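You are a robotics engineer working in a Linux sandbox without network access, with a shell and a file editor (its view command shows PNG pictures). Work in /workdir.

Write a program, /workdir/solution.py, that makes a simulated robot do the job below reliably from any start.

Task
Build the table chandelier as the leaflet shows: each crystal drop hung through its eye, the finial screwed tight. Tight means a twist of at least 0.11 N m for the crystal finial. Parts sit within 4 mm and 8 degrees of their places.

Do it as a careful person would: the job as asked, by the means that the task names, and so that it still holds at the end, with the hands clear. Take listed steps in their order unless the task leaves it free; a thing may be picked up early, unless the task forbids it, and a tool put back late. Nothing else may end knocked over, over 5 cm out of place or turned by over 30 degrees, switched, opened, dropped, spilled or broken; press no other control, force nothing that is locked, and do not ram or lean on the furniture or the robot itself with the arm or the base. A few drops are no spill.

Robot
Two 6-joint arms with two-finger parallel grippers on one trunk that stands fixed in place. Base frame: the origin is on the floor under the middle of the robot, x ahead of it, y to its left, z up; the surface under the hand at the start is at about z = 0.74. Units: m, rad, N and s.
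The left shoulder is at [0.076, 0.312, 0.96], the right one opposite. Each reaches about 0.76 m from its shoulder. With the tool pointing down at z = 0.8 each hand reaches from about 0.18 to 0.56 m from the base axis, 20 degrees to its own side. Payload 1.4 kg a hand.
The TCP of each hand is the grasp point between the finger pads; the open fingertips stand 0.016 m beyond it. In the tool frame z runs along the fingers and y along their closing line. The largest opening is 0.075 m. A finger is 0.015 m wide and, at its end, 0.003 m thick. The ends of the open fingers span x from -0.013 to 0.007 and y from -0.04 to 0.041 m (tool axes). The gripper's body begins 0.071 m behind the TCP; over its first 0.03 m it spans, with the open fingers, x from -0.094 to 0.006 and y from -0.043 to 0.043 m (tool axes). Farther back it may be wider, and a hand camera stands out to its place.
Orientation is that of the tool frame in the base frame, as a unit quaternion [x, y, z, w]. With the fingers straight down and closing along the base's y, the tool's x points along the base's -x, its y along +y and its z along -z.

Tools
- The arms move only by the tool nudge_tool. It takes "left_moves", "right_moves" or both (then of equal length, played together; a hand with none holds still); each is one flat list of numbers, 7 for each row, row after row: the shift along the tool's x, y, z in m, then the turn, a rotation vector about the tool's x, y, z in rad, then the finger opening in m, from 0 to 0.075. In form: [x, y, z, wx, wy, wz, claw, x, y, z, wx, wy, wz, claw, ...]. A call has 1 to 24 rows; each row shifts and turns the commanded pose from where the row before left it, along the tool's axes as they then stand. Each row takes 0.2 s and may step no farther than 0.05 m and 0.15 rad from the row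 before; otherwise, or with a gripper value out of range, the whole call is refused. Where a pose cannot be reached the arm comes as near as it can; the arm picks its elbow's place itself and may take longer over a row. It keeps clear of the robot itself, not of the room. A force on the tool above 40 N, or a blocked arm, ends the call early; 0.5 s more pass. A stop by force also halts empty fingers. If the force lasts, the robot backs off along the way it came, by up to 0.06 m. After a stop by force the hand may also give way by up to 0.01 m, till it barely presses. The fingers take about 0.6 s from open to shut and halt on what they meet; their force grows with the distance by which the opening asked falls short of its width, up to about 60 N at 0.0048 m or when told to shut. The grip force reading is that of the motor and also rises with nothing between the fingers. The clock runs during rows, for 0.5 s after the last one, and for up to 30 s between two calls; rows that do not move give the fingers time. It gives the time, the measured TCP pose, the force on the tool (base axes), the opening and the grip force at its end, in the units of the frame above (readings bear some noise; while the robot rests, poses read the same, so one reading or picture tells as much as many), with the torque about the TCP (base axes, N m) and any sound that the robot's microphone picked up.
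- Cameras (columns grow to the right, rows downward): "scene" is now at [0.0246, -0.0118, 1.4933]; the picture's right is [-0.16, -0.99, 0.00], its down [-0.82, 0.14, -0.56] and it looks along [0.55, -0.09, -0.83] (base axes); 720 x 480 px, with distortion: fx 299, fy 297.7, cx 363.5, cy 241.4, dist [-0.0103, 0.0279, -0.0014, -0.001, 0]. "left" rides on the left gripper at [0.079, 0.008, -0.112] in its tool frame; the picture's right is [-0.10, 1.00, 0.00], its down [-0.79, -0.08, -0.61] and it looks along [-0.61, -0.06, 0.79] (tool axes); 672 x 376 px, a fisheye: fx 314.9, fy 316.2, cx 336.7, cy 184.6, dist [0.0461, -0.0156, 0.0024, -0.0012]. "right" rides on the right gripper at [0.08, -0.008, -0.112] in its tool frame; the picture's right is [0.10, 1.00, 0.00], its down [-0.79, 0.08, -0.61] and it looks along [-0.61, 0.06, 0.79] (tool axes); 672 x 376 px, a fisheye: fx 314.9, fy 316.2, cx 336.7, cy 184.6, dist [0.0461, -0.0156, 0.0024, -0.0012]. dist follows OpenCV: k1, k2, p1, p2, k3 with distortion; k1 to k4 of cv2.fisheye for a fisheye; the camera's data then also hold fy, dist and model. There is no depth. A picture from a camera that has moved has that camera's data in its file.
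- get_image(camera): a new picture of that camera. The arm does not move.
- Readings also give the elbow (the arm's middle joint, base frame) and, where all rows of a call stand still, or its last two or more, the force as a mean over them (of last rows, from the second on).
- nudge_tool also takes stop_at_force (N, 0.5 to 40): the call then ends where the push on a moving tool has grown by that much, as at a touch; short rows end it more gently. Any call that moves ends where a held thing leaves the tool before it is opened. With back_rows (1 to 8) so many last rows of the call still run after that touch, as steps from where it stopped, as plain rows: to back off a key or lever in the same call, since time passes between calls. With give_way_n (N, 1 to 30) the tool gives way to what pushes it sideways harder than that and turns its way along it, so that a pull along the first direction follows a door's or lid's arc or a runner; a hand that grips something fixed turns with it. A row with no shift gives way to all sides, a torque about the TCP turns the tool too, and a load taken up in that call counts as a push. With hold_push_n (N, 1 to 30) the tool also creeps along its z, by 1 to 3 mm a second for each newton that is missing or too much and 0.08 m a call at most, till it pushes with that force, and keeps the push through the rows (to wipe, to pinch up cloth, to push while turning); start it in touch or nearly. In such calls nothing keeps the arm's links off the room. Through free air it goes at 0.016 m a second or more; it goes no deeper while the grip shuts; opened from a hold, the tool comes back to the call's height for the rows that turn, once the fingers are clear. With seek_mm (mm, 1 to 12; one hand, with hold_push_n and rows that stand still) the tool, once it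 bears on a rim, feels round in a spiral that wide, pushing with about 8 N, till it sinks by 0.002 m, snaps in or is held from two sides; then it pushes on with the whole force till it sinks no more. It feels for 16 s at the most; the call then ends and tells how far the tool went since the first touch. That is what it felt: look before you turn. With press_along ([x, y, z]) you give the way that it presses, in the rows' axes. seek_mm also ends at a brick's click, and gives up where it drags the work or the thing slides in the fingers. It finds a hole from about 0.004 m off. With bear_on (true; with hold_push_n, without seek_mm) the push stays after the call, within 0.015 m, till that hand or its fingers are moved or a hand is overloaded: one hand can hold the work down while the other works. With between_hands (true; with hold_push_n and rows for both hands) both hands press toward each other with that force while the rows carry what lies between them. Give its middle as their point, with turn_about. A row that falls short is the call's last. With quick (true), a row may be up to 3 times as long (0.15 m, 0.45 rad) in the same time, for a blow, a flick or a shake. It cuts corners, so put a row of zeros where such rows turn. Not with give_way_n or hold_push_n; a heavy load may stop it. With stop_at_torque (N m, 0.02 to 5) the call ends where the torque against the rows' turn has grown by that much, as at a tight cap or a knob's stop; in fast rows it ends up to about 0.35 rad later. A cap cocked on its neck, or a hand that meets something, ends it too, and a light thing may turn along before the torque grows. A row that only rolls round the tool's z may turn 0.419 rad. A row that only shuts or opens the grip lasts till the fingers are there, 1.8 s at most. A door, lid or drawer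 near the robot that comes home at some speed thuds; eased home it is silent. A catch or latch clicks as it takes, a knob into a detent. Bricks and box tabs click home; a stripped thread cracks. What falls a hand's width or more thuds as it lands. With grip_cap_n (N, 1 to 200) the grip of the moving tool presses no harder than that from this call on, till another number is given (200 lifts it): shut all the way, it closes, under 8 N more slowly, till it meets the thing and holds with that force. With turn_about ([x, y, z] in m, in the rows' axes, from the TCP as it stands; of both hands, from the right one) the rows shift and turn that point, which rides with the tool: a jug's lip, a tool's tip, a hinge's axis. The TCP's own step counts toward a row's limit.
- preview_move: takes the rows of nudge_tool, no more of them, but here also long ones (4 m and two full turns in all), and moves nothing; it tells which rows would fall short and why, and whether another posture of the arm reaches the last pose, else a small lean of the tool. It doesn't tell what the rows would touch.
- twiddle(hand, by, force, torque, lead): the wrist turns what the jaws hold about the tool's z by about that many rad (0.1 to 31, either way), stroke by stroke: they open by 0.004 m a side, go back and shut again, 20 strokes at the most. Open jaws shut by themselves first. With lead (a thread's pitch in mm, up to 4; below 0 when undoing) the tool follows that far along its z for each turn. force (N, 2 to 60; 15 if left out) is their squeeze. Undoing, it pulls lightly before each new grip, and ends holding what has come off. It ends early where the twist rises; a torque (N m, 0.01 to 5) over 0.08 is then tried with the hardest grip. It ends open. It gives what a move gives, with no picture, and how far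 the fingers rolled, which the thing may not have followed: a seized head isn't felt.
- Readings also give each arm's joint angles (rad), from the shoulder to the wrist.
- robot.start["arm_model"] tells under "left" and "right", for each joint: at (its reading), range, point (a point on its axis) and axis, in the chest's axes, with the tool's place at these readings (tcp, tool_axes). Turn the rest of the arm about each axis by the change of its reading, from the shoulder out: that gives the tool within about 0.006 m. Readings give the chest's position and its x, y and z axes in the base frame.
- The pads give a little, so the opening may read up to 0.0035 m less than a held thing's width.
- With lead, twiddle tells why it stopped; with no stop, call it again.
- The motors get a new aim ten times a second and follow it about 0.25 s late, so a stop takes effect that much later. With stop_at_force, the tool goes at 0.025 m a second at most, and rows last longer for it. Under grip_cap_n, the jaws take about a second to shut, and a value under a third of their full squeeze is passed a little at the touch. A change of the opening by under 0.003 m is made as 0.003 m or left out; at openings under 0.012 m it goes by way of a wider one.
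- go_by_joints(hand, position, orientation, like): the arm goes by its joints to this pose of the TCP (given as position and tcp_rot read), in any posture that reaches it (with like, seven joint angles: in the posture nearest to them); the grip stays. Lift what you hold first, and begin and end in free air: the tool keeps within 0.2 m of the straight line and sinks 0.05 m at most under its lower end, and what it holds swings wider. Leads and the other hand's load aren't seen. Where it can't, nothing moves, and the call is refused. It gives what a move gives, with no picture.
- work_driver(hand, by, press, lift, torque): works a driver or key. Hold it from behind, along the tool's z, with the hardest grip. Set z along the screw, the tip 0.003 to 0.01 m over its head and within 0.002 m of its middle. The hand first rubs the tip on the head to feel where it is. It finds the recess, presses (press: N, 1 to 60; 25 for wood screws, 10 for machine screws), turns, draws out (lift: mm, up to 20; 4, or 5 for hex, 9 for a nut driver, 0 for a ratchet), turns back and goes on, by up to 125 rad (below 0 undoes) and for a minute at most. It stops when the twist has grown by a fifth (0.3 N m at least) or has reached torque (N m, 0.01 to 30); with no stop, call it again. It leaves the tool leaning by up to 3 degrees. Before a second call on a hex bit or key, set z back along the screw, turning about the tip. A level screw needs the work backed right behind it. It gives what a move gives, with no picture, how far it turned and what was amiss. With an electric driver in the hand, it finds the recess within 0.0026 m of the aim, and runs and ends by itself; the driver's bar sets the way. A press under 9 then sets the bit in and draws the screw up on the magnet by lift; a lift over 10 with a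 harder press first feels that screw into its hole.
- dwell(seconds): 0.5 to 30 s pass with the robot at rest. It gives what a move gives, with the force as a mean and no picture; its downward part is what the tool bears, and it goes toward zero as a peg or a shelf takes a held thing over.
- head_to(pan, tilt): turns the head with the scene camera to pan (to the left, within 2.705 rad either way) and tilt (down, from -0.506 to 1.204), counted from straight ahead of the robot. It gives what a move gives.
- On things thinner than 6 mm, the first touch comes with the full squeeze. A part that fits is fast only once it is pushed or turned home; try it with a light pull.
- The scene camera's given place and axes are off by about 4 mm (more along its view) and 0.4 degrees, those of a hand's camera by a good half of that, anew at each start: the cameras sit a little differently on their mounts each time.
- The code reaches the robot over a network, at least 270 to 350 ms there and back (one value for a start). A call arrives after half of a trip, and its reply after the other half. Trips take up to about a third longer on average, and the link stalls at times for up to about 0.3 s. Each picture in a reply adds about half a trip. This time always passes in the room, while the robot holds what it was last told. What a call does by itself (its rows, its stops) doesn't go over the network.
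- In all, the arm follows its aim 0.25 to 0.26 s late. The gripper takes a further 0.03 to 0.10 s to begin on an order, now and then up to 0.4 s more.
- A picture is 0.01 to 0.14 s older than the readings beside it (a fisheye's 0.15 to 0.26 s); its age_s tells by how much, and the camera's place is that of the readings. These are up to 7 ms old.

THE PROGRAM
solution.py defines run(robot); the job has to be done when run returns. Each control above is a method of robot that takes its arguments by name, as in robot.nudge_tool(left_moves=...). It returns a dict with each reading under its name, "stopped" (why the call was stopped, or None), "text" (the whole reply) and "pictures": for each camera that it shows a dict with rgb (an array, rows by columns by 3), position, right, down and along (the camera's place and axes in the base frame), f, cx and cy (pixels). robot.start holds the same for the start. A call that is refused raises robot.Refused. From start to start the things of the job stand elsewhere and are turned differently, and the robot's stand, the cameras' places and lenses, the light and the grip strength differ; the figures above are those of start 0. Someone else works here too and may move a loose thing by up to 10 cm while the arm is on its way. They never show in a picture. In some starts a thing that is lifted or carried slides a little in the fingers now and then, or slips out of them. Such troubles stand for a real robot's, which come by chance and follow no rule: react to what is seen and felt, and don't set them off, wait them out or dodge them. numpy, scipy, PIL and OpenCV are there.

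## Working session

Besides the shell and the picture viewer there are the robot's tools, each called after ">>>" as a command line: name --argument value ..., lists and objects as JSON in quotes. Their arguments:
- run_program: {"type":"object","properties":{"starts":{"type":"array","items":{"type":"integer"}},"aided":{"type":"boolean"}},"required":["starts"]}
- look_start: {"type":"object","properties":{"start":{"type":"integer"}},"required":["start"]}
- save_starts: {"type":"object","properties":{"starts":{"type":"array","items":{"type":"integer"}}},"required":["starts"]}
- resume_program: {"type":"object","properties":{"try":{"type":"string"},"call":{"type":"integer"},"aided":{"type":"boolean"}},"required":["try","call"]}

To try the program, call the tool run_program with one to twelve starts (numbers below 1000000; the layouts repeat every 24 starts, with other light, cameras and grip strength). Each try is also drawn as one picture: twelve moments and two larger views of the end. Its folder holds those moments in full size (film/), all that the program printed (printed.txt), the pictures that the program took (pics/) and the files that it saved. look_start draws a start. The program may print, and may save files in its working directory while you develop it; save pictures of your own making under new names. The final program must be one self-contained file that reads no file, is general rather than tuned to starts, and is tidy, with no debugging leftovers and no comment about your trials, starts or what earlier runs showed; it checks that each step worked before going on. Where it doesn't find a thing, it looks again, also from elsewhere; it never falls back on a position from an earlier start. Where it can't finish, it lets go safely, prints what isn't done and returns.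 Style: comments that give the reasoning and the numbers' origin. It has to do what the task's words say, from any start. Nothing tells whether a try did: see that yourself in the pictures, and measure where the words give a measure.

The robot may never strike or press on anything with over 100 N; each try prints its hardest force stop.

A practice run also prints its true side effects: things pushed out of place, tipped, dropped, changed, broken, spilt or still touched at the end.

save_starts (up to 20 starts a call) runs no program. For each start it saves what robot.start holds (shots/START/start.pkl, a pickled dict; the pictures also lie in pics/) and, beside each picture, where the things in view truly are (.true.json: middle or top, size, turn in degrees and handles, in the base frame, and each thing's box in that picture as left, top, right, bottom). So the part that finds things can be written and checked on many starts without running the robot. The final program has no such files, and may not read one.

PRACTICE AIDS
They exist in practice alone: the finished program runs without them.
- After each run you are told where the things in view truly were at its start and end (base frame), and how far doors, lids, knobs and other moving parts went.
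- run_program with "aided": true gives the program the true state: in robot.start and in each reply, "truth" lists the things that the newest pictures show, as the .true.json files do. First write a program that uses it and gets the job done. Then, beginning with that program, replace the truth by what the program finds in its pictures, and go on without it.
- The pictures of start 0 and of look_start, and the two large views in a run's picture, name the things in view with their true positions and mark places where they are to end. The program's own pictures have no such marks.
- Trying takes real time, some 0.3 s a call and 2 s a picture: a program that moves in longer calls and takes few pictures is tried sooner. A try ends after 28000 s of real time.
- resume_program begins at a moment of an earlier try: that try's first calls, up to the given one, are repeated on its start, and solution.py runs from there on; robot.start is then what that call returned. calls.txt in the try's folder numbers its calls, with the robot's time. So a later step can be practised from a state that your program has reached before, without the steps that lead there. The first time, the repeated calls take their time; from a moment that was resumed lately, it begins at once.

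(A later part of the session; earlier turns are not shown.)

>>> run_program --starts '[96,97,98,99,100,101,102,103,104,105,106,107]'

```text
start 96: the program ran to its end; ended at 1875 s after 737 calls; force stops 0; side effects: none; picture: runs/036_start96/film.png
truly, at the start (base frame, m): chandelier foot middle [0.541, -0.086, 0.835], turned -37.0 degrees; large star middle [0.5, -0.308, 0.759], turned -45.0 degrees; crystal spacer middle [0.41, -0.398, 0.775], turned -90.0 degrees; small star middle [0.37, -0.29, 0.759], turned -45.0 degrees; clear crystal drop middle [0.568, 0.218, 0.804], turned -100.0 degrees; clear crystal drop middle [0.56, 0.175, 0.804], turned -100.0 degrees; clear crystal drop middle [0.553, 0.131, 0.804], turned -100.0 degrees; clear crystal drop middle [0.545, 0.088, 0.804], turned -100.0 degrees; pink crystal drop middle [0.494, 0.231, 0.796], turned -100.0 degrees; pink crystal drop middle [0.486, 0.188, 0.796], turned -100.0 degrees; pink crystal drop middle [0.479, 0.144, 0.796], turned -100.0 degrees; pink crystal drop middle [0.471, 0.101, 0.796], turned -100.0 degrees; purple crystal drop middle [0.42, 0.244, 0.788], turned -100.0 degrees; purple crystal drop middle [0.413, 0.2, 0.788], turned -100.0 degrees; purple crystal drop middle [0.405, 0.157, 0.788], turned -100.0 degrees; purple crystal drop middle [0.397, 0.114, 0.788], turned -100.0 degrees
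truly, at the end (base frame, m): chandelier foot middle [0.315, -0.023, 0.835], turned -45.0 degrees; large star middle [0.315, -0.023, 0.844], turned 46.0 degrees; crystal spacer middle [0.315, -0.023, 0.878], turned -34.0 degrees; small star middle [0.315, -0.023, 0.912], turned -45.0 degrees; clear crystal drop middle [0.263, -0.078, 0.816], turned -178.0 degrees; clear crystal drop middle [0.367, 0.032, 0.816], turned -153.0 degrees; clear crystal drop middle [0.261, 0.03, 0.816], turned -145.0 degrees; clear crystal drop middle [0.371, -0.075, 0.816], turned -134.0 degrees; pink crystal drop middle [0.262, -0.024, 0.824], turned -167.0 degrees; pink crystal drop middle [0.37, -0.022, 0.824], turned -114.0 degrees; pink crystal drop middle [0.314, 0.031, 0.824], turned -163.0 degrees; pink crystal drop middle [0.317, -0.077, 0.824], turned -158.0 degrees; purple crystal drop middle [0.343, 0.004, 0.9], turned 176.0 degrees; purple crystal drop middle [0.289, -0.05, 0.9], turned 176.0 degrees; purple crystal drop middle [0.343, -0.049, 0.9], turned -143.0 degrees; purple crystal drop middle [0.289, 0.004, 0.9], turned -139.0 degrees
The chandelier is built.

start 97: the program ran to its end; ended at 1949 s after 789 calls; force stops 0; side effects: none; picture: runs/036_start97/film.png
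truly, at the start (base frame, m): chandelier foot middle [0.512, -0.128, 0.835], turned -90.0 degrees; large star middle [0.573, -0.344, 0.759], turned -41.0 degrees; crystal spacer middle [0.489, -0.44, 0.775], turned -86.0 degrees; small star middle [0.442, -0.335, 0.759], turned -41.0 degrees; clear crystal drop middle [0.623, 0.127, 0.804], turned -116.0 degrees; clear crystal drop middle [0.604, 0.088, 0.804], turned -116.0 degrees; clear crystal drop middle [0.585, 0.048, 0.804], turned -116.0 degrees; clear crystal drop middle [0.566, 0.009, 0.804], turned -116.0 degrees; pink crystal drop middle [0.556, 0.16, 0.796], turned -116.0 degrees; pink crystal drop middle [0.537, 0.12, 0.796], turned -116.0 degrees; pink crystal drop middle [0.518, 0.081, 0.796], turned -116.0 degrees; pink crystal drop middle [0.498, 0.041, 0.796], turned -116.0 degrees; purple crystal drop middle [0.488, 0.193, 0.788], turned -116.0 degrees; purple crystal drop middle [0.469, 0.153, 0.788], turned -116.0 degrees; purple crystal drop middle [0.45, 0.114, 0.788], turned -116.0 degrees; purple crystal drop middle [0.431, 0.074, 0.788], turned -116.0 degrees
truly, at the end (base frame, m): chandelier foot middle [0.367, -0.065, 0.835], turned -123.0 degrees; large star middle [0.367, -0.065, 0.844], turned -32.0 degrees; crystal spacer middle [0.366, -0.065, 0.878], turned -33.0 degrees; small star middle [0.367, -0.065, 0.912], turned -31.0 degrees; clear crystal drop middle [0.432, -0.106, 0.816], turned -152.0 degrees; clear crystal drop middle [0.328, -0.131, 0.816], turned -113.0 degrees; clear crystal drop middle [0.406, -0.001, 0.816], turned -150.0 degrees; clear crystal drop middle [0.303, -0.026, 0.816], turned -142.0 degrees; pink crystal drop middle [0.379, -0.118, 0.824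], turned -104.0 degrees; pink crystal drop middle [0.42, -0.053, 0.824], turned 149.0 degrees; pink crystal drop middle [0.315, -0.077, 0.824], turned -155.0 degrees; pink crystal drop middle [0.355, -0.014, 0.824], turned -149.0 degrees; purple crystal drop middle [0.348, -0.097, 0.9], turned 165.0 degrees; purple crystal drop middle [0.387, -0.032, 0.9], turned 180.0 degrees; purple crystal drop middle [0.4, -0.085, 0.9], turned -142.0 degrees; purple crystal drop middle [0.335, -0.046, 0.9], turned -131.0 degrees
Trouble with the small star: the small star does not go down
The chandelier is built.

start 98: the program ran to its end; ended at 1766 s after 734 calls; force stops 0; side effects: none; picture: runs/036_start98/film.png
truly, at the start (base frame, m): chandelier foot middle [0.533, -0.116, 0.835], turned 40.0 degrees; large star middle [0.515, -0.337, 0.759], turned -41.0 degrees; crystal spacer middle [0.431, -0.433, 0.775], turned -86.0 degrees; small star middle [0.385, -0.328, 0.759], turned -41.0 degrees; clear crystal drop middle [0.539, 0.154, 0.804], turned -113.0 degrees; clear crystal drop middle [0.522, 0.113, 0.804], turned -113.0 degrees; clear crystal drop middle [0.505, 0.073, 0.804], turned -113.0 degrees; clear crystal drop middle [0.488, 0.032, 0.804], turned -113.0 degrees; pink crystal drop middle [0.47, 0.183, 0.796], turned -113.0 degrees; pink crystal drop middle [0.453, 0.143, 0.796], turned -113.0 degrees; pink crystal drop middle [0.436, 0.102, 0.796], turned -113.0 degrees; pink crystal drop middle [0.419, 0.061, 0.796], turned -113.0 degrees; purple crystal drop middle [0.401, 0.212, 0.788], turned -113.0 degrees; purple crystal drop middle [0.384, 0.172, 0.788], turned -113.0 degrees; purple crystal drop middle [0.367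, 0.131, 0.788], turned -113.0 degrees; purple crystal drop middle [0.35, 0.091, 0.788], turned -113.0 degrees
truly, at the end (base frame, m): chandelier foot middle [0.325, -0.063, 0.835], turned 45.0 degrees; large star middle [0.325, -0.063, 0.844], turned -45.0 degrees; crystal spacer middle [0.325, -0.063, 0.878], turned -31.0 degrees; small star middle [0.325, -0.063, 0.912], turned -45.0 degrees; clear crystal drop middle [0.38, -0.117, 0.816], turned -156.0 degrees; clear crystal drop middle [0.272, -0.117, 0.816], turned 164.0 degrees; clear crystal drop middle [0.379, -0.009, 0.816], turned -155.0 degrees; clear crystal drop middle [0.272, -0.01, 0.816], turned -144.0 degrees; pink crystal drop middle [0.326, -0.117, 0.824], turned 174.0 degrees; pink crystal drop middle [0.379, -0.063, 0.824], turned 175.0 degrees; pink crystal drop middle [0.272, -0.062, 0.824], turned -97.0 degrees; pink crystal drop middle [0.326, -0.009, 0.824], turned -154.0 degrees; purple crystal drop middle [0.299, -0.089, 0.9], turned 150.0 degrees; purple crystal drop middle [0.352, -0.036, 0.9], turned 177.0 degrees; purple crystal drop middle [0.353, -0.09, 0.9], turned -154.0 degrees; purple crystal drop middle [0.299, -0.036, 0.9], turned -141.0 degrees
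The chandelier is built.

start 99: the program ran to its end; ended at 2032 s after 829 calls; force stops 0; side effects: none; picture: runs/036_start99/film.png
truly, at the start (base frame, m): chandelier foot middle [0.521, -0.048, 0.835], turned -104.0 degrees; large star middle [0.508, -0.308, 0.759], turned -47.0 degrees; crystal spacer middle [0.415, -0.394, 0.775], turned -92.0 degrees; small star middle [0.379, -0.285, 0.759], turned -47.0 degrees; clear crystal drop middle [0.571, 0.21, 0.804], turned -116.0 degrees; clear crystal drop middle [0.552, 0.171, 0.804], turned -116.0 degrees; clear crystal drop middle [0.532, 0.131, 0.804], turned -116.0 degrees; clear crystal drop middle [0.513, 0.092, 0.804], turned -116.0 degrees; pink crystal drop middle [0.504, 0.243, 0.796], turned -116.0 degrees; pink crystal drop middle [0.485, 0.204, 0.796], turned -116.0 degrees; pink crystal drop middle [0.465, 0.164, 0.796], turned -116.0 degrees; pink crystal drop middle [0.446, 0.125, 0.796], turned -116.0 degrees; purple crystal drop middle [0.437, 0.276, 0.788], turned -116.0 degrees; purple crystal drop middle [0.417, 0.237, 0.788], turned -116.0 degrees; purple crystal drop middle [0.398, 0.197, 0.788], turned -116.0 degrees; purple crystal drop middle [0.378, 0.158, 0.788], turned -116.0 degrees
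truly, at the end (base frame, m): chandelier foot middle [0.322, -0.033, 0.835], turned -125.0 degrees; large star middle [0.322, -0.033, 0.844], turned 56.0 degrees; crystal spacer middle [0.322, -0.033, 0.878], turned -33.0 degrees; small star middle [0.322, -0.033, 0.912], turned -35.0 degrees; clear crystal drop middle [0.279, -0.095, 0.816], turned 147.0 degrees; clear crystal drop middle [0.363, 0.03, 0.816], turned -163.0 degrees; clear crystal drop middle [0.385, -0.075, 0.816], turned -156.0 degrees; clear crystal drop middle [0.259, 0.009, 0.816], turned -146.0 degrees; pink crystal drop middle [0.375, -0.023, 0.824], turned -142.0 degrees; pink crystal drop middle [0.27, -0.043, 0.824], turned -168.0 degrees; pink crystal drop middle [0.333, -0.086, 0.824], turned -178.0 degrees; pink crystal drop middle [0.311, 0.02, 0.824], turned -159.0 degrees; purple crystal drop middle [0.3, -0.065, 0.9], turned 159.0 degrees; purple crystal drop middle [0.344, -0.003, 0.9], turned 166.0 degrees; purple crystal drop middle [0.353, -0.055, 0.9], turned -157.0 degrees; purple crystal drop middle [0.291, -0.011, 0.9], turned -145.0 degrees
Trouble with the large star: the fingers missed the foot
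Trouble with the clear drop: the clear drop does not go down
The chandelier is built.

start 100: the program ran to its end; ended at 1868 s after 773 calls; force stops 0; side effects: none; picture: runs/036_start100/film.png
truly, at the start (base frame, m): chandelier foot middle [0.593, 0.012, 0.835], turned -127.0 degrees; large star middle [0.616, -0.249, 0.759], turned -41.0 degrees; crystal spacer middle [0.533, -0.346, 0.775], turned -86.0 degrees; small star middle [0.485, -0.241, 0.759], turned -41.0 degrees; clear crystal drop middle [0.613, 0.345, 0.804], turned -79.0 degrees; clear crystal drop middle [0.621, 0.302, 0.804], turned -79.0 degrees; clear crystal drop middle [0.63, 0.258, 0.804], turned -79.0 degrees; clear crystal drop middle [0.638, 0.215, 0.804], turned -79.0 degrees; pink crystal drop middle [0.54, 0.331, 0.796], turned -79.0 degrees; pink crystal drop middle [0.548, 0.288, 0.796], turned -79.0 degrees; pink crystal drop middle [0.556, 0.245, 0.796], turned -79.0 degrees; pink crystal drop middle [0.564, 0.201, 0.796], turned -79.0 degrees; purple crystal drop middle [0.466, 0.317, 0.788], turned -79.0 degrees; purple crystal drop middle [0.474, 0.274, 0.788], turned -79.0 degrees; purple crystal drop middle [0.482, 0.231, 0.788], turned -79.0 degrees; purple crystal drop middle [0.49, 0.188, 0.788], turned -79.0 degrees
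truly, at the end (base frame, m): chandelier foot middle [0.416, -0.05, 0.835], turned -124.0 degrees; large star middle [0.416, -0.05, 0.844], turned -33.0 degrees; crystal spacer middle [0.416, -0.05, 0.878], turned -52.0 degrees; small star middle [0.416, -0.05, 0.912], turned -35.0 degrees; clear crystal drop middle [0.481, -0.092, 0.816], turned -154.0 degrees; clear crystal drop middle [0.375, -0.114, 0.816], turned -83.0 degrees; clear crystal drop middle [0.457, 0.013, 0.816], turned -150.0 degrees; clear crystal drop middle [0.353, -0.009, 0.816], turned -127.0 degrees; pink crystal drop middle [0.428, -0.103, 0.824], turned -84.0 degrees; pink crystal drop middle [0.47, -0.038, 0.824], turned -163.0 degrees; pink crystal drop middle [0.364, -0.061, 0.824], turned -97.0 degrees; pink crystal drop middle [0.406, 0.002, 0.824], turned -143.0 degrees; purple crystal drop middle [0.448, -0.072, 0.9], turned -132.0 degrees; purple crystal drop middle [0.395, -0.081, 0.9], turned -165.0 degrees; purple crystal drop middle [0.438, -0.019, 0.9], turned -153.0 degrees; purple crystal drop middle [0.386, -0.029, 0.9], turned -113.0 degrees
The chandelier is built.

start 101: the program ran to its end; ended at 1917 s after 765 calls; force stops 0; side effects: none; picture: runs/036_start101/film.png
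truly, at the start (base frame, m): chandelier foot middle [0.513, 0.022, 0.835], turned 30.0 degrees; large star middle [0.55, -0.208, 0.759], turned -45.0 degrees; crystal spacer middle [0.46, -0.298, 0.775], turned -90.0 degrees; small star middle [0.42, -0.19, 0.759], turned -45.0 degrees; clear crystal drop middle [0.659, 0.296, 0.804], turned -113.0 degrees; clear crystal drop middle [0.642, 0.256, 0.804], turned -113.0 degrees; clear crystal drop middle [0.625, 0.215, 0.804], turned -113.0 degrees; clear crystal drop middle [0.607, 0.175, 0.804], turned -113.0 degrees; pink crystal drop middle [0.59, 0.326, 0.796], turned -113.0 degrees; pink crystal drop middle [0.573, 0.285, 0.796], turned -113.0 degrees; pink crystal drop middle [0.556, 0.245, 0.796], turned -113.0 degrees; pink crystal drop middle [0.538, 0.204, 0.796], turned -113.0 degrees; purple crystal drop middle [0.521, 0.355, 0.788], turned -113.0 degrees; purple crystal drop middle [0.504, 0.315, 0.788], turned -113.0 degrees; purple crystal drop middle [0.487, 0.274, 0.788], turned -113.0 degrees; purple crystal drop middle [0.469, 0.234, 0.788], turned -113.0 degrees
truly, at the end (base frame, m): chandelier foot middle [0.365, -0.038, 0.835], turned 50.0 degrees; large star middle [0.365, -0.038, 0.844], turned -38.0 degrees; crystal spacer middle [0.366, -0.038, 0.878], turned -54.0 degrees; small star middle [0.365, -0.038, 0.912], turned -40.0 degrees; clear crystal drop middle [0.425, -0.086, 0.816], turned -159.0 degrees; clear crystal drop middle [0.319, -0.098, 0.816], turned 179.0 degrees; clear crystal drop middle [0.411, 0.021, 0.816], turned -170.0 degrees; clear crystal drop middle [0.306, 0.009, 0.816], turned -160.0 degrees; pink crystal drop middle [0.419, -0.032, 0.824], turned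 122.0 degrees; pink crystal drop middle [0.372, -0.092, 0.824], turned -176.0 degrees; pink crystal drop middle [0.312, -0.044, 0.824], turned 168.0 degrees; pink crystal drop middle [0.36, 0.015, 0.824], turned -179.0 degrees; purple crystal drop middle [0.341, -0.067, 0.9], turned 139.0 degrees; purple crystal drop middle [0.395, -0.063, 0.9], turned -177.0 degrees; purple crystal drop middle [0.389, -0.009, 0.9], turned 175.0 degrees; purple crystal drop middle [0.336, -0.014, 0.9], turned -160.0 degrees
Trouble with the spacer: the spacer does not go down
The chandelier is built.

start 102: the program ran to its end; ended at 1879 s after 766 calls; force stops 0; side effects: none; picture: runs/036_start102/film.png
truly, at the start (base frame, m): chandelier foot middle [0.572, 0.004, 0.835], turned -15.0 degrees; large star middle [0.571, -0.248, 0.759], turned -40.0 degrees; crystal spacer middle [0.489, -0.346, 0.775], turned -85.0 degrees; small star middle [0.44, -0.241, 0.759], turned -40.0 degrees; clear crystal drop middle [0.565, 0.287, 0.804], turned -101.0 degrees; clear crystal drop middle [0.557, 0.244, 0.804], turned -101.0 degrees; clear crystal drop middle [0.548, 0.201, 0.804], turned -101.0 degrees; clear crystal drop middle [0.54, 0.157, 0.804], turned -101.0 degrees; pink crystal drop middle [0.492, 0.301, 0.796], turned -101.0 degrees; pink crystal drop middle [0.483, 0.258, 0.796], turned -101.0 degrees; pink crystal drop middle [0.475, 0.215, 0.796], turned -101.0 degrees; pink crystal drop middle [0.466, 0.172, 0.796], turned -101.0 degrees; purple crystal drop middle [0.418, 0.316, 0.788], turned -101.0 degrees; purple crystal drop middle [0.41, 0.272, 0.788], turned -101.0 degrees; purple crystal drop middle [0.401, 0.229, 0.788],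 turned -101.0 degrees; purple crystal drop middle [0.393, 0.186, 0.788], turned -101.0 degrees
truly, at the end (base frame, m): chandelier foot middle [0.366, -0.039, 0.835], turned -37.0 degrees; large star middle [0.366, -0.038, 0.844], turned -37.0 degrees; crystal spacer middle [0.366, -0.038, 0.878], turned -45.0 degrees; small star middle [0.366, -0.038, 0.912], turned -35.0 degrees; clear crystal drop middle [0.427, -0.083, 0.816], turned -148.0 degrees; clear crystal drop middle [0.321, -0.099, 0.816], turned 172.0 degrees; clear crystal drop middle [0.411, 0.022, 0.816], turned -147.0 degrees; clear crystal drop middle [0.306, 0.007, 0.816], turned -137.0 degrees; pink crystal drop middle [0.418, -0.03, 0.824], turned -99.0 degrees; pink crystal drop middle [0.313, -0.046, 0.824], turned -102.0 degrees; pink crystal drop middle [0.358, 0.015, 0.824], turned -155.0 degrees; pink crystal drop middle [0.374, -0.092, 0.824], turned -156.0 degrees; purple crystal drop middle [0.345, -0.069, 0.9], turned 160.0 degrees; purple crystal drop middle [0.397, -0.059, 0.9], turned -154.0 degrees; purple crystal drop middle [0.388, -0.007, 0.9], turned -174.0 degrees; purple crystal drop middle [0.335, -0.016, 0.9], turned -129.0 degrees
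The chandelier is built.

start 103: the program ran to its end; ended at 1995 s after 804 calls; force stops 0; side effects: none; picture: runs/036_start103/film.png
truly, at the start (base frame, m): chandelier foot middle [0.613, 0.051, 0.835], turned -85.0 degrees; large star middle [0.587, -0.206, 0.759], turned -49.0 degrees; crystal spacer middle [0.491, -0.289, 0.775], turned -94.0 degrees; small star middle [0.459, -0.179, 0.759], turned -49.0 degrees; clear crystal drop middle [0.546, 0.362, 0.804], turned -86.0 degrees; clear crystal drop middle [0.55, 0.318, 0.804], turned -86.0 degrees; clear crystal drop middle [0.553, 0.274, 0.804], turned -86.0 degrees; clear crystal drop middle [0.556, 0.23, 0.804], turned -86.0 degrees; pink crystal drop middle [0.472, 0.357, 0.796], turned -86.0 degrees; pink crystal drop middle [0.475, 0.313, 0.796], turned -86.0 degrees; pink crystal drop middle [0.478, 0.269, 0.796], turned -86.0 degrees; pink crystal drop middle [0.481, 0.225, 0.796], turned -86.0 degrees; purple crystal drop middle [0.397, 0.352, 0.788], turned -86.0 degrees; purple crystal drop middle [0.4, 0.308, 0.788], turned -86.0 degrees; purple crystal drop middle [0.403, 0.264, 0.788], turned -86.0 degrees; purple crystal drop middle [0.406, 0.22, 0.788], turned -86.0 degrees
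truly, at the end (base frame, m): chandelier foot middle [0.417, -0.045, 0.835], turned -130.0 degrees; large star middle [0.417, -0.045, 0.844], turned -39.0 degrees; crystal spacer middle [0.417, -0.045, 0.878], turned -69.0 degrees; small star middle [0.417, -0.045, 0.912], turned -40.0 degrees; clear crystal drop middle [0.477, -0.093, 0.816], turned -161.0 degrees; clear crystal drop middle [0.37, -0.104, 0.816], turned -105.0 degrees; clear crystal drop middle [0.465, 0.014, 0.816], turned -150.0 degrees; clear crystal drop middle [0.359, 0.002, 0.816], turned -145.0 degrees; pink crystal drop middle [0.423, -0.099, 0.824], turned -111.0 degrees; pink crystal drop middle [0.471, -0.04, 0.824], turned 170.0 degrees; pink crystal drop middle [0.364, -0.051, 0.824], turned -123.0 degrees; pink crystal drop middle [0.413, 0.008, 0.824], turned -157.0 degrees; purple crystal drop middle [0.394, -0.075, 0.9], turned -179.0 degrees; purple crystal drop middle [0.448, -0.069, 0.9], turned -138.0 degrees; purple crystal drop middle [0.442, -0.015, 0.9], turned -165.0 degrees; purple crystal drop middle [0.389, -0.021, 0.9], turned -130.0 degrees
The chandelier is built.

start 104: the program ran to its end; ended at 1751 s after 718 calls; force stops 0; side effects: none; picture: runs/036_start104/film.png
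truly, at the start (base frame, m): chandelier foot middle [0.468, 0.005, 0.835], turned -15.0 degrees; large star middle [0.503, -0.228, 0.759], turned -26.0 degrees; crystal spacer middle [0.447, -0.343, 0.775], turned -71.0 degrees; small star middle [0.374, -0.254, 0.759], turned -26.0 degrees; clear crystal drop middle [0.589, 0.294, 0.804], turned -114.0 degrees; clear crystal drop middle [0.571, 0.253, 0.804], turned -114.0 degrees; clear crystal drop middle [0.553, 0.213, 0.804], turned -114.0 degrees; clear crystal drop middle [0.535, 0.173, 0.804], turned -114.0 degrees; pink crystal drop middle [0.521, 0.324, 0.796], turned -114.0 degrees; pink crystal drop middle [0.503, 0.284, 0.796], turned -114.0 degrees; pink crystal drop middle [0.485, 0.244, 0.796], turned -114.0 degrees; pink crystal drop middle [0.467, 0.204, 0.796], turned -114.0 degrees; purple crystal drop middle [0.452, 0.355, 0.788], turned -114.0 degrees; purple crystal drop middle [0.434, 0.315, 0.788], turned -114.0 degrees; purple crystal drop middle [0.416, 0.275, 0.788], turned -114.0 degrees; purple crystal drop middle [0.398, 0.235, 0.788], turned -114.0 degrees
truly, at the end (base frame, m): chandelier foot middle [0.32, -0.041, 0.835], turned -49.0 degrees; large star middle [0.32, -0.041, 0.844], turned 41.0 degrees; crystal spacer middle [0.32, -0.041, 0.878], turned -30.0 degrees; small star middle [0.32, -0.041, 0.912], turned -49.0 degrees; clear crystal drop middle [0.263, -0.091, 0.816], turned 130.0 degrees; clear crystal drop middle [0.371, -0.098, 0.816], turned -168.0 degrees; clear crystal drop middle [0.377, 0.009, 0.816], turned -159.0 degrees; clear crystal drop middle [0.27, 0.016, 0.816], turned -170.0 degrees; pink crystal drop middle [0.374, -0.045, 0.824], turned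 -129.0 degrees; pink crystal drop middle [0.267, -0.037, 0.824], turned -120.0 degrees; pink crystal drop middle [0.317, -0.095, 0.824], turned 161.0 degrees; pink crystal drop middle [0.324, 0.012, 0.824], turned -178.0 degrees; purple crystal drop middle [0.292, -0.066, 0.9], turned 129.0 degrees; purple crystal drop middle [0.348, -0.017, 0.9], turned 141.0 degrees; purple crystal drop middle [0.344, -0.07, 0.9], turned 179.0 degrees; purple crystal drop middle [0.295, -0.013, 0.9], turned -174.0 degrees
The chandelier is built.

start 105: the program ran to its end; ended at 1934 s after 776 calls; force stops 0; side effects: none; picture: runs/036_start105/film.png
truly, at the start (base frame, m): chandelier foot middle [0.462, 0.003, 0.835], turned 92.0 degrees; large star middle [0.507, -0.198, 0.759], turned -43.0 degrees; crystal spacer middle [0.419, -0.29, 0.775], turned -88.0 degrees; small star middle [0.376, -0.183, 0.759], turned -43.0 degrees; clear crystal drop middle [0.559, 0.274, 0.804], turned -87.0 degrees; clear crystal drop middle [0.561, 0.23, 0.804], turned -87.0 degrees; clear crystal drop middle [0.564, 0.186, 0.804], turned -87.0 degrees; clear crystal drop middle [0.566, 0.143, 0.804], turned -87.0 degrees; pink crystal drop middle [0.484, 0.27, 0.796], turned -87.0 degrees; pink crystal drop middle [0.486, 0.226, 0.796], turned -87.0 degrees; pink crystal drop middle [0.489, 0.182, 0.796], turned -87.0 degrees; pink crystal drop middle [0.491, 0.138, 0.796], turned -87.0 degrees; purple crystal drop middle [0.409, 0.266, 0.788], turned -87.0 degrees; purple crystal drop middle [0.411, 0.222, 0.788], turned -87.0 degrees; purple crystal drop middle [0.414, 0.178, 0.788], turned -87.0 degrees; purple crystal drop middle [0.416, 0.134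, 0.788], turned -87.0 degrees
truly, at the end (base frame, m): chandelier foot middle [0.313, -0.037, 0.835], turned 44.0 degrees; large star middle [0.313, -0.037, 0.844], turned 45.0 degrees; crystal spacer middle [0.313, -0.037, 0.878], turned -55.0 degrees; small star middle [0.313, -0.037, 0.912], turned -47.0 degrees; clear crystal drop middle [0.26, -0.091, 0.816], turned 175.0 degrees; clear crystal drop middle [0.365, 0.018, 0.816], turned -142.0 degrees; clear crystal drop middle [0.259, 0.016, 0.816], turned -136.0 degrees; clear crystal drop middle [0.367, -0.089, 0.816], turned -129.0 degrees; pink crystal drop middle [0.367, -0.036, 0.824], turned -124.0 degrees; pink crystal drop middle [0.259, -0.037, 0.824], turned -160.0 degrees; pink crystal drop middle [0.314, -0.09, 0.824], turned -157.0 degrees; pink crystal drop middle [0.312, 0.017, 0.824], turned -157.0 degrees; purple crystal drop middle [0.34, -0.011, 0.9], turned -173.0 degrees; purple crystal drop middle [0.285, -0.063, 0.9], turned -168.0 degrees; purple crystal drop middle [0.339, -0.065, 0.9], turned -133.0 degrees; purple crystal drop middle [0.286, -0.009, 0.9], turned -125.0 degrees
The chandelier is built.

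start 106: the program ran to its end; ended at 1833 s after 745 calls; force stops 0; side effects: none; picture: runs/036_start106/film.png
truly, at the start (base frame, m): chandelier foot middle [0.474, -0.055, 0.835], turned -93.0 degrees; large star middle [0.554, -0.303, 0.759], turned -45.0 degrees; crystal spacer middle [0.465, -0.393, 0.775], turned -90.0 degrees; small star middle [0.424, -0.285, 0.759], turned -45.0 degrees; clear crystal drop middle [0.544, 0.268, 0.804], turned -96.0 degrees; clear crystal drop middle [0.539, 0.224, 0.804], turned -96.0 degrees; clear crystal drop middle [0.535, 0.18, 0.804], turned -96.0 degrees; clear crystal drop middle [0.53, 0.136, 0.804], turned -96.0 degrees; pink crystal drop middle [0.469, 0.275, 0.796], turned -96.0 degrees; pink crystal drop middle [0.465, 0.232, 0.796], turned -96.0 degrees; pink crystal drop middle [0.46, 0.188, 0.796], turned -96.0 degrees; pink crystal drop middle [0.456, 0.144, 0.796], turned -96.0 degrees; purple crystal drop middle [0.395, 0.283, 0.788], turned -96.0 degrees; purple crystal drop middle [0.39, 0.239, 0.788], turned -96.0 degrees; purple crystal drop middle [0.385, 0.196, 0.788], turned -96.0 degrees; purple crystal drop middle [0.381, 0.152, 0.788], turned -96.0 degrees
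truly, at the end (base frame, m): chandelier foot middle [0.368, -0.041, 0.835], turned -121.0 degrees; large star middle [0.368, -0.041, 0.844], turned -31.0 degrees; crystal spacer middle [0.368, -0.041, 0.878], turned -41.0 degrees; small star middle [0.368, -0.041, 0.912], turned -31.0 degrees; clear crystal drop middle [0.434, -0.081, 0.816], turned -141.0 degrees; clear crystal drop middle [0.33, -0.106, 0.816], turned 180.0 degrees; clear crystal drop middle [0.406, 0.024, 0.816], turned -129.0 degrees; clear crystal drop middle [0.304, -0.002, 0.816], turned -131.0 degrees; pink crystal drop middle [0.421, -0.028, 0.824], turned -170.0 degrees; pink crystal drop middle [0.381, -0.093, 0.824], turned -162.0 degrees; pink crystal drop middle [0.317, -0.054, 0.824], turned -100.0 degrees; pink crystal drop middle [0.355, 0.01, 0.824], turned -142.0 degrees; purple crystal drop middle [0.349, -0.073, 0.9], turned 178.0 degrees; purple crystal drop middle [0.388, -0.009, 0.9], turned -170.0 degrees; purple crystal drop middle [0.401, -0.061, 0.9], turned -130.0 degrees; purple crystal drop middle [0.336, -0.021, 0.9], turned -122.0 degrees
The chandelier is built.

start 107: the program ran to its end; ended at 1995 s after 825 calls; force stops 0; side effects: none; picture: runs/036_start107/film.png
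truly, at the start (base frame, m): chandelier foot middle [0.576, 0.002, 0.835], turned 169.0 degrees; large star middle [0.591, -0.244, 0.759], turned -44.0 degrees; crystal spacer middle [0.503, -0.336, 0.775], turned -89.0 degrees; small star middle [0.46, -0.229, 0.759], turned -44.0 degrees; clear crystal drop middle [0.6, 0.282, 0.804], turned -83.0 degrees; clear crystal drop middle [0.606, 0.238, 0.804], turned -83.0 degrees; clear crystal drop middle [0.611, 0.194, 0.804], turned -83.0 degrees; clear crystal drop middle [0.617, 0.151, 0.804], turned -83.0 degrees; pink crystal drop middle [0.526, 0.272, 0.796], turned -83.0 degrees; pink crystal drop middle [0.531, 0.229, 0.796], turned -83.0 degrees; pink crystal drop middle [0.537, 0.185, 0.796], turned -83.0 degrees; pink crystal drop middle [0.542, 0.141, 0.796], turned -83.0 degrees; purple crystal drop middle [0.452, 0.263, 0.788], turned -83.0 degrees; purple crystal drop middle [0.457, 0.22, 0.788], turned -83.0 degrees; purple crystal drop middle [0.462, 0.176, 0.788], turned -83.0 degrees; purple crystal drop middle [0.468, 0.132, 0.788], turned -83.0 degrees
truly, at the end (base frame, m): chandelier foot middle [0.412, -0.047, 0.835], turned 147.0 degrees; large star middle [0.412, -0.047, 0.844], turned -32.0 degrees; crystal spacer middle [0.412, -0.047, 0.878], turned -52.0 degrees; small star middle [0.412, -0.047, 0.912], turned -33.0 degrees; clear crystal drop middle [0.476, -0.087, 0.816], turned -152.0 degrees; clear crystal drop middle [0.372, -0.111, 0.816], turned -82.0 degrees; clear crystal drop middle [0.453, 0.017, 0.816], turned -133.0 degrees; clear crystal drop middle [0.348, -0.006, 0.816], turned -122.0 degrees; pink crystal drop middle [0.424, -0.1, 0.824], turned -92.0 degrees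; pink crystal drop middle [0.465, -0.036, 0.824], turned 177.0 degrees; pink crystal drop middle [0.36, -0.058, 0.824], turned -84.0 degrees; pink crystal drop middle [0.401, 0.005, 0.824], turned -133.0 degrees; purple crystal drop middle [0.392, -0.079, 0.9], turned -174.0 degrees; purple crystal drop middle [0.434, -0.015, 0.9], turned -154.0 degrees; purple crystal drop middle [0.444, -0.068, 0.9], turned -129.0 degrees; purple crystal drop middle [0.381, -0.026, 0.9], turned -114.0 degrees
Trouble with the finial: the fingers missed the finial
The chandelier is built.
```

View /workdir/runs/036_start107/film.png

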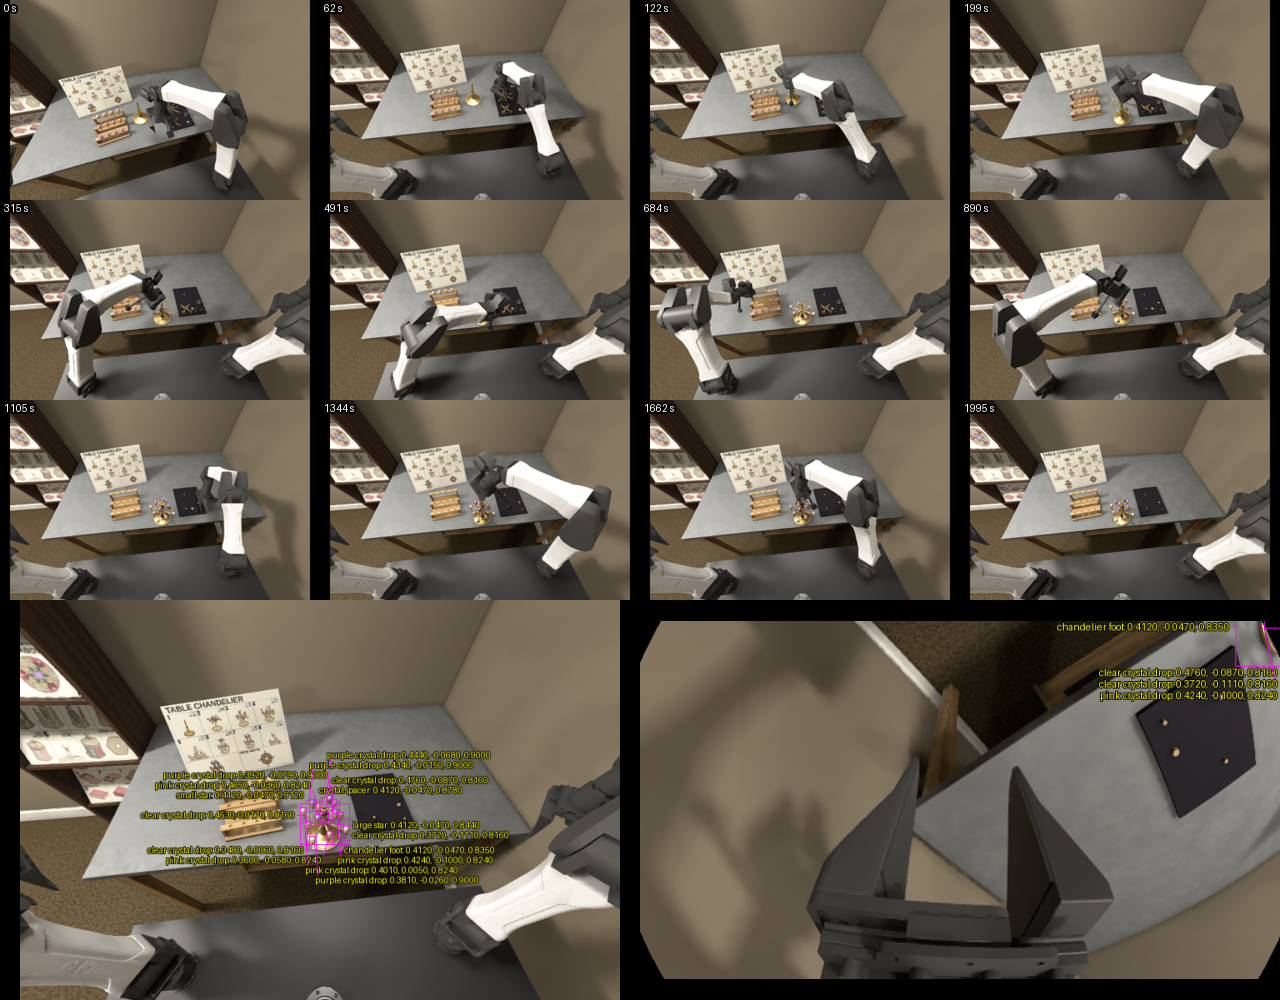

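```bash
cd /workdir && ls runs/036_start107 runs/036_start107/film && tail -5 runs/036_start107/calls.txt | cut -c1-300 && ls runs/036_start107/pics | tail -8
```

```text
runs/036_start107:
calls.txt
film
film.png
pics
printed.txt
solution.py

runs/036_start107/film:
00_0s.png
01_62s.png
02_122s.png
03_199s.png
04_315s.png
05_491s.png
06_684s.png
07_890s.png
08_1105s.png
09_1344s.png
10_1662s.png
11_1995s.png
821 1984.3 s get_image
822 1985.7 s go_by_joints
823 1986.7 s go_by_joints
824 1990.9 s nudge_tool
825 1994.5 s nudge_tool
871_right.json
871_right.png
881_right.json
881_right.png
883_right.json
883_right.png
885_right.json
885_right.png
```

```bash
cd /workdir && cat > dev/last.py <<'EOF'
import sys, glob, re, numpy as np, cv2
tiles=[]
for d in sorted(glob.glob(f'/workdir/runs/{sys.argv[1]}_start*'), key=lambda s:int(s.split('start')[-1])):
    ps=sorted(glob.glob(d+'/pics/*_right.png'), key=lambda s:int(re.findall(r'(\d+)_right',s)[0]))
    im=cv2.imread(ps[-1])
    h,w=im.shape[:2]
    c=im[20:340, 170:500].copy()
    cv2.putText(c, d.split('start')[-1], (4,20), cv2.FONT_HERSHEY_SIMPLEX, .7, (0,255,255), 2)
    tiles.append(c)
while len(tiles)%4: tiles.append(0*tiles[0])
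cv2.imwrite('/workdir/view/last.png', np.vstack([np.hstack(tiles[i:i+4]) for i in range(0,len(tiles),4)]))
EOF
python dev/last.py 036; sed -n 1,12p runs/036_start107/calls.txt | cut -c1-200; cat runs/036_start107/printed.txt
```

```text
1 0.9 s go_by_joints
2 2.0 s go_by_joints
3 5.5 s nudge_tool
4 10.6 s nudge_tool
5 12.1 s head_to
6 12.4 s get_image
7 32.8 s nudge_tool
8 33.1 s get_image
9 33.6 s get_image
10 40.3 s nudge_tool
11 40.6 s get_image
12 41.1 s get_image
Trouble with the finial: the fingers missed the finial
The chandelier is built.
```

View /workdir/view/last.png

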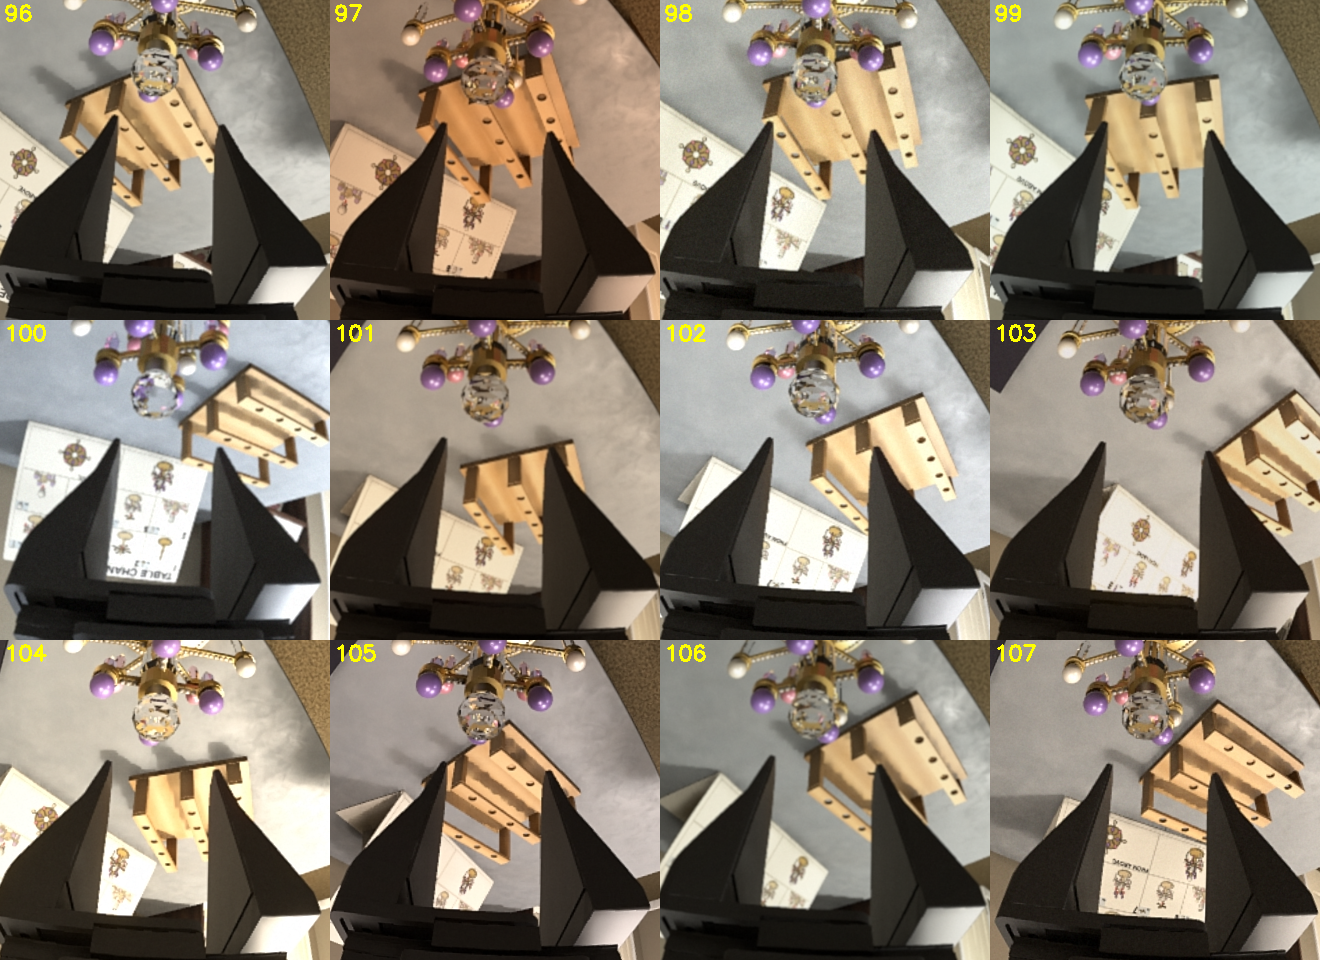

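```bash
cd /workdir && cat runs/036_start99/printed.txt; grep -n "head_to" runs/036_start99/calls.txt | head; grep -n "head_to" runs/036_start107/calls.txt; echo; grep -n "go_by_joints" runs/036_start107/calls.txt | tr '\n' ';'; echo; grep -n "go_by_joints" runs/036_start99/calls.txt | tr '\n' ';'; echo; ls runs/036_start107/pics | grep png | tr '\n' ' ' | cut -c1-3500; cat runs/036_start107/pics/885_right.json
```

```text
Trouble with the large star: the fingers missed the foot
Trouble with the clear drop: the clear drop does not go down
The chandelier is built.
5:5 13.1 s head_to
48:48 128.3 s head_to
5:5 12.1 s head_to
487:487 1148.4 s head_to

1:1 0.9 s go_by_joints;2:2 2.0 s go_by_joints;482:482 1135.9 s go_by_joints;483:483 1136.9 s go_by_joints;822:822 1985.7 s go_by_joints;823:823 1986.7 s go_by_joints;
1:1 0.9 s go_by_joints;2:2 1.9 s go_by_joints;43:43 112.5 s go_by_joints;44:44 113.5 s go_by_joints;308:308 738.0 s go_by_joints;311:311 744.9 s go_by_joints;826:826 2023.3 s go_by_joints;827:827 2024.3 s go_by_joints;
000_left.png 000_right.png 000_scene.png 008_scene.png 011_right.png 012_right.png 015_right.png 016_right.png 019_right.png 021_right.png 024_right.png 027_right.png 029_right.png 032_right.png 034_right.png 038_right.png 040_right.png 043_right.png 045_right.png 048_right.png 050_right.png 054_right.png 058_right.png 080_right.png 084_right.png 086_right.png 090_right.png 092_right.png 096_right.png 100_right.png 102_right.png 115_right.png 120_left.png 121_left.png 123_left.png 124_left.png 127_left.png 129_left.png 131_left.png 133_left.png 137_left.png 139_left.png 141_left.png 145_left.png 147_left.png 153_left.png 155_left.png 158_left.png 167_left.png 171_left.png 173_left.png 177_left.png 181_left.png 183_left.png 193_left.png 197_left.png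 200_left.png 204_left.png 208_left.png 210_left.png 222_left.png 226_left.png 228_left.png 233_left.png 236_left.png 238_left.png 249_left.png 252_left.png 255_left.png 260_left.png 263_left.png 265_left.png 274_left.png 277_left.png 279_left.png 283_left.png 286_left.png 288_left.png 297_left.png 300_left.png 303_left.png 307_left.png 310_left.png 313_left.png 325_left.png 329_left.png 333_left.png 341_left.png 344_left.png 348_left.png 351_left.png 353_left.png 361_left.png 367_right.png 370_right.png 373_right.png 376_right.png 378_right.png 388_right.png 391_right.png 393_right.png 396_right.png 399_right.png 402_right.png 411_right.png 416_left.png 418_left.png 421_left.png 424_left.png 426_left.png 429_left.png 431_left.png 434_left.png 442_left.png 446_left.png 448_left.png 451_left.png 453_left.png 456_left.png 465_left.png 468_left.png 472_left.png 475_left.png 478_left.png 481_left.png 490_left.png 493_left.png 495_left.png 502_left.png 505_left.png 508_left.png 516_left.png 522_right.png 524_right.png 526_right.png 528_right.png 530_right.png 533_right.png 542_scene.png 544_right.png 546_right.png 548_right.png 550_right.png 552_right.png 554_right.png 557_right.png 559_right.png 561_right.png 563_right.png 566_right.png 571_right.png 574_right.png 582_right.png 584_right.png 586_right.png 589_right.png 591_right.png 593_right.png 596_right.png 598_right.png 601_right.png 603_right.png 605_right.png 607_right.png 609_right.png 611_right.png 622_right.png 624_right.png 627_right.png 629_right.png 632_right.png 644_right.png 657_right.png 670_right.png 682_right.png 695_right.png 707_right.png 720_right.png 735_right.png 747_right.png 761_right.png 773_right.png 786_right.png 799_right.png 813_right.png 832_right.png 844_right.png 856_right.png 871_right.png 881_right.png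 883_right.png 885_right.png 
{"position": [0.3252, -0.1196, 1.1093], "right": [-0.7058, 0.7083, -0.018], "down": [0.4321, 0.4503, 0.7813], "along": [0.5615, 0.5437, -0.6238], "f": 314.9, "cx": 336.7, "cy": 184.6, "fy": 316.2, "dist": [0.0461, -0.0156, 0.0024, -0.0012], "model": "fisheye", "age_s": 0.197}
```

```bash
cd /workdir && ls runs/036_start99/pics | grep png | tr '\n' ' ' | cut -c1-600; python - <<'EOF'
import cv2, numpy as np
def tile(run, names, out):
    ts=[]
    for n in names:
        im=cv2.imread(f'/workdir/runs/{run}/pics/{n}.png')
        im=cv2.resize(im,(448,251)) if 'scene' not in n else cv2.resize(im[100:380,130:630],(448,251))
        cv2.putText(im,n,(4,18),cv2.FONT_HERSHEY_SIMPLEX,.6,(0,255,255),2); ts.append(im)
    while len(ts)%3: ts.append(0*ts[0])
    cv2.imwrite(out,np.vstack([np.hstack(ts[i:i+3]) for i in range(0,len(ts),3)]))
tile('036_start107',['522_right','524_right','526_right','528_right','530_right','533_right','542_scene','544_right','546_right','548_right','550_right','552_right','554_right','557_right','559_right','561_right','563_right','566_right'],'/workdir/view/a.png')
EOF
```

```text
000_left.png 000_right.png 000_scene.png 008_scene.png 011_right.png 012_right.png 015_right.png 016_right.png 018_right.png 021_right.png 024_right.png 027_right.png 029_right.png 032_right.png 034_right.png 038_right.png 041_right.png 043_right.png 046_right.png 048_right.png 053_right.png 064_scene.png 068_right.png 070_right.png 073_right.png 075_right.png 077_right.png 081_right.png 084_right.png 086_right.png 089_right.png 092_right.png 116_right.png 120_right.png 122_right.png 126_right.png 128_right.png 130_right.png 133_right.png 135_right.png 139_right.png 143_right.png 145_right.png
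```

View /workdir/view/a.png

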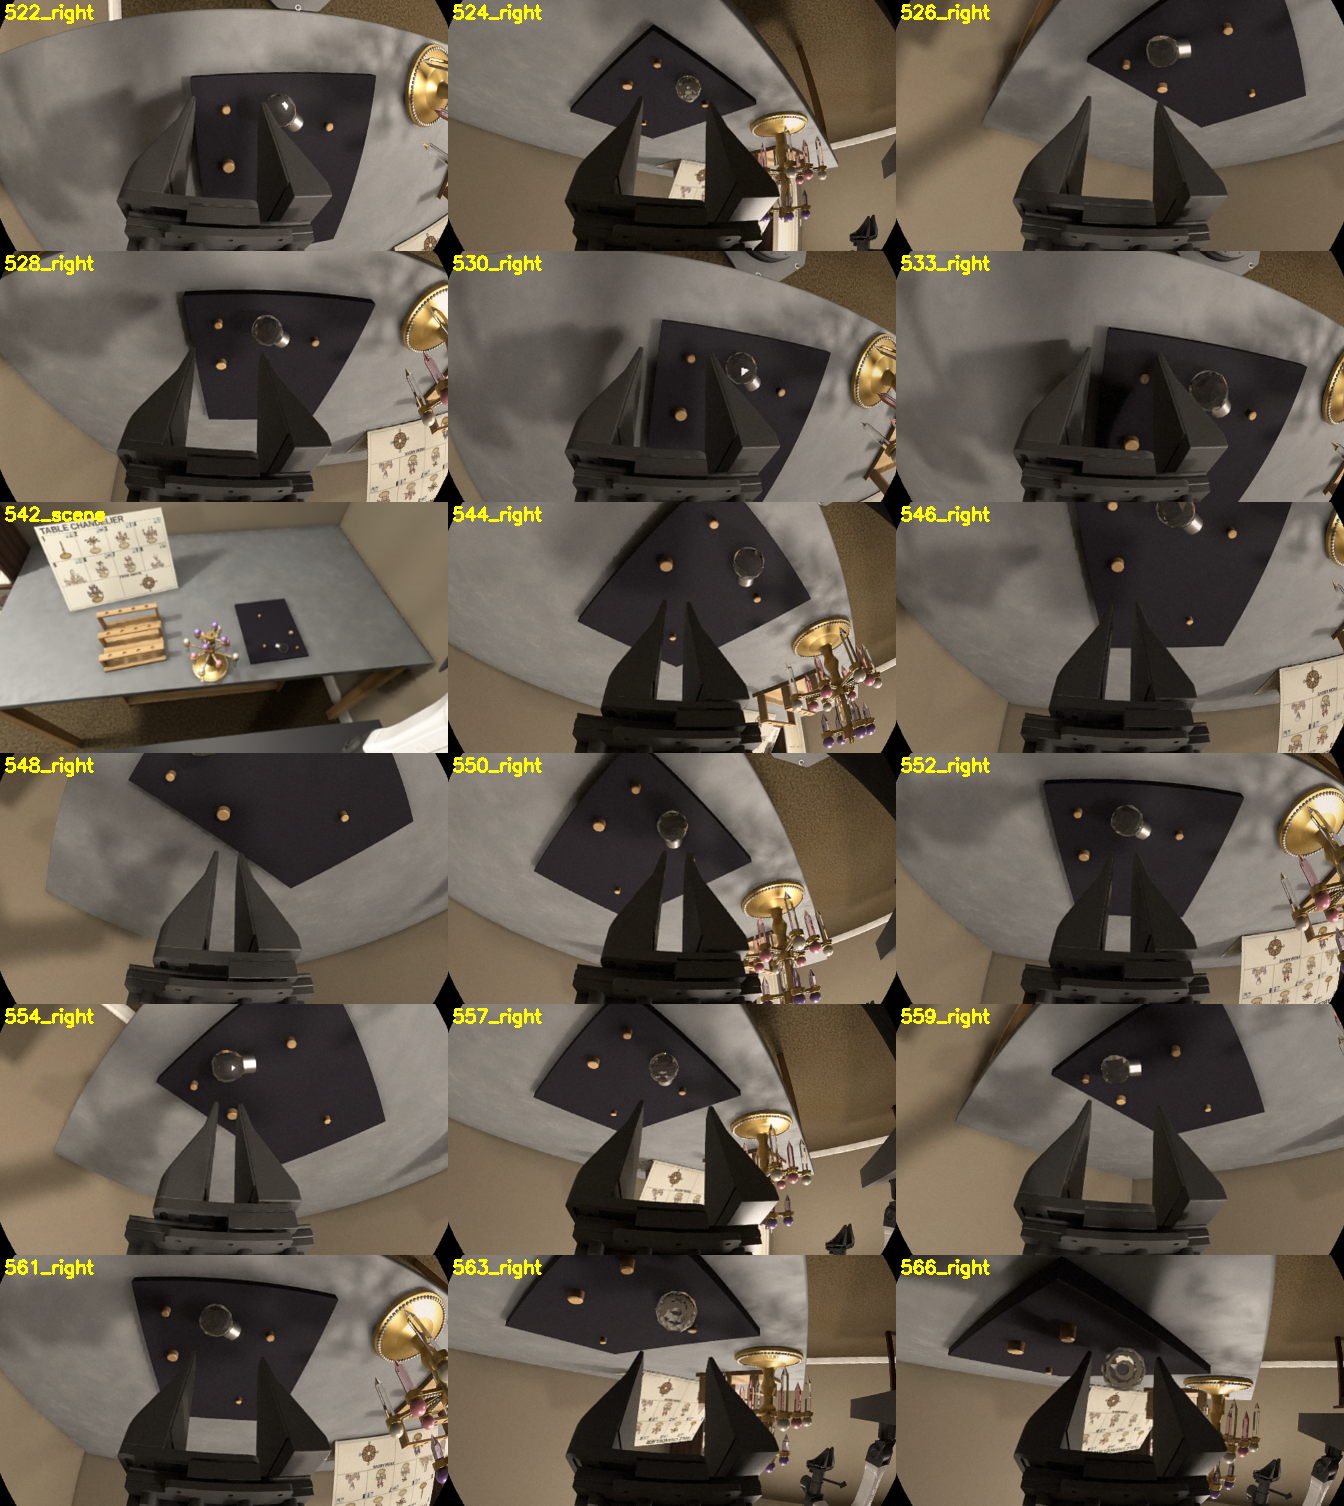

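```bash
cd /workdir && cat > dev/tile2.py <<'EOF'
import cv2, numpy as np, sys
run, names = sys.argv[1], sys.argv[2:]
ts=[]
for n in names:
    im=cv2.imread(f'/workdir/runs/{run}/pics/{n}.png')
    im=cv2.resize(im,(448,251)) if 'scene' not in n else cv2.resize(im[100:380,130:630],(448,251))
    cv2.putText(im,n,(4,18),cv2.FONT_HERSHEY_SIMPLEX,.6,(0,255,255),2); ts.append(im)
while len(ts)%3: ts.append(0*ts[0])
cv2.imwrite('/workdir/view/a.png',np.vstack([np.hstack(ts[i:i+3]) for i in range(0,len(ts),3)]))
EOF
python dev/tile2.py 036_start107 008_scene 011_right 015_right 019_right 021_right 024_right 027_right 029_right 032_right 080_right 367_right 370_right 373_right 391_right 393_right
```

```text
(no output)
```

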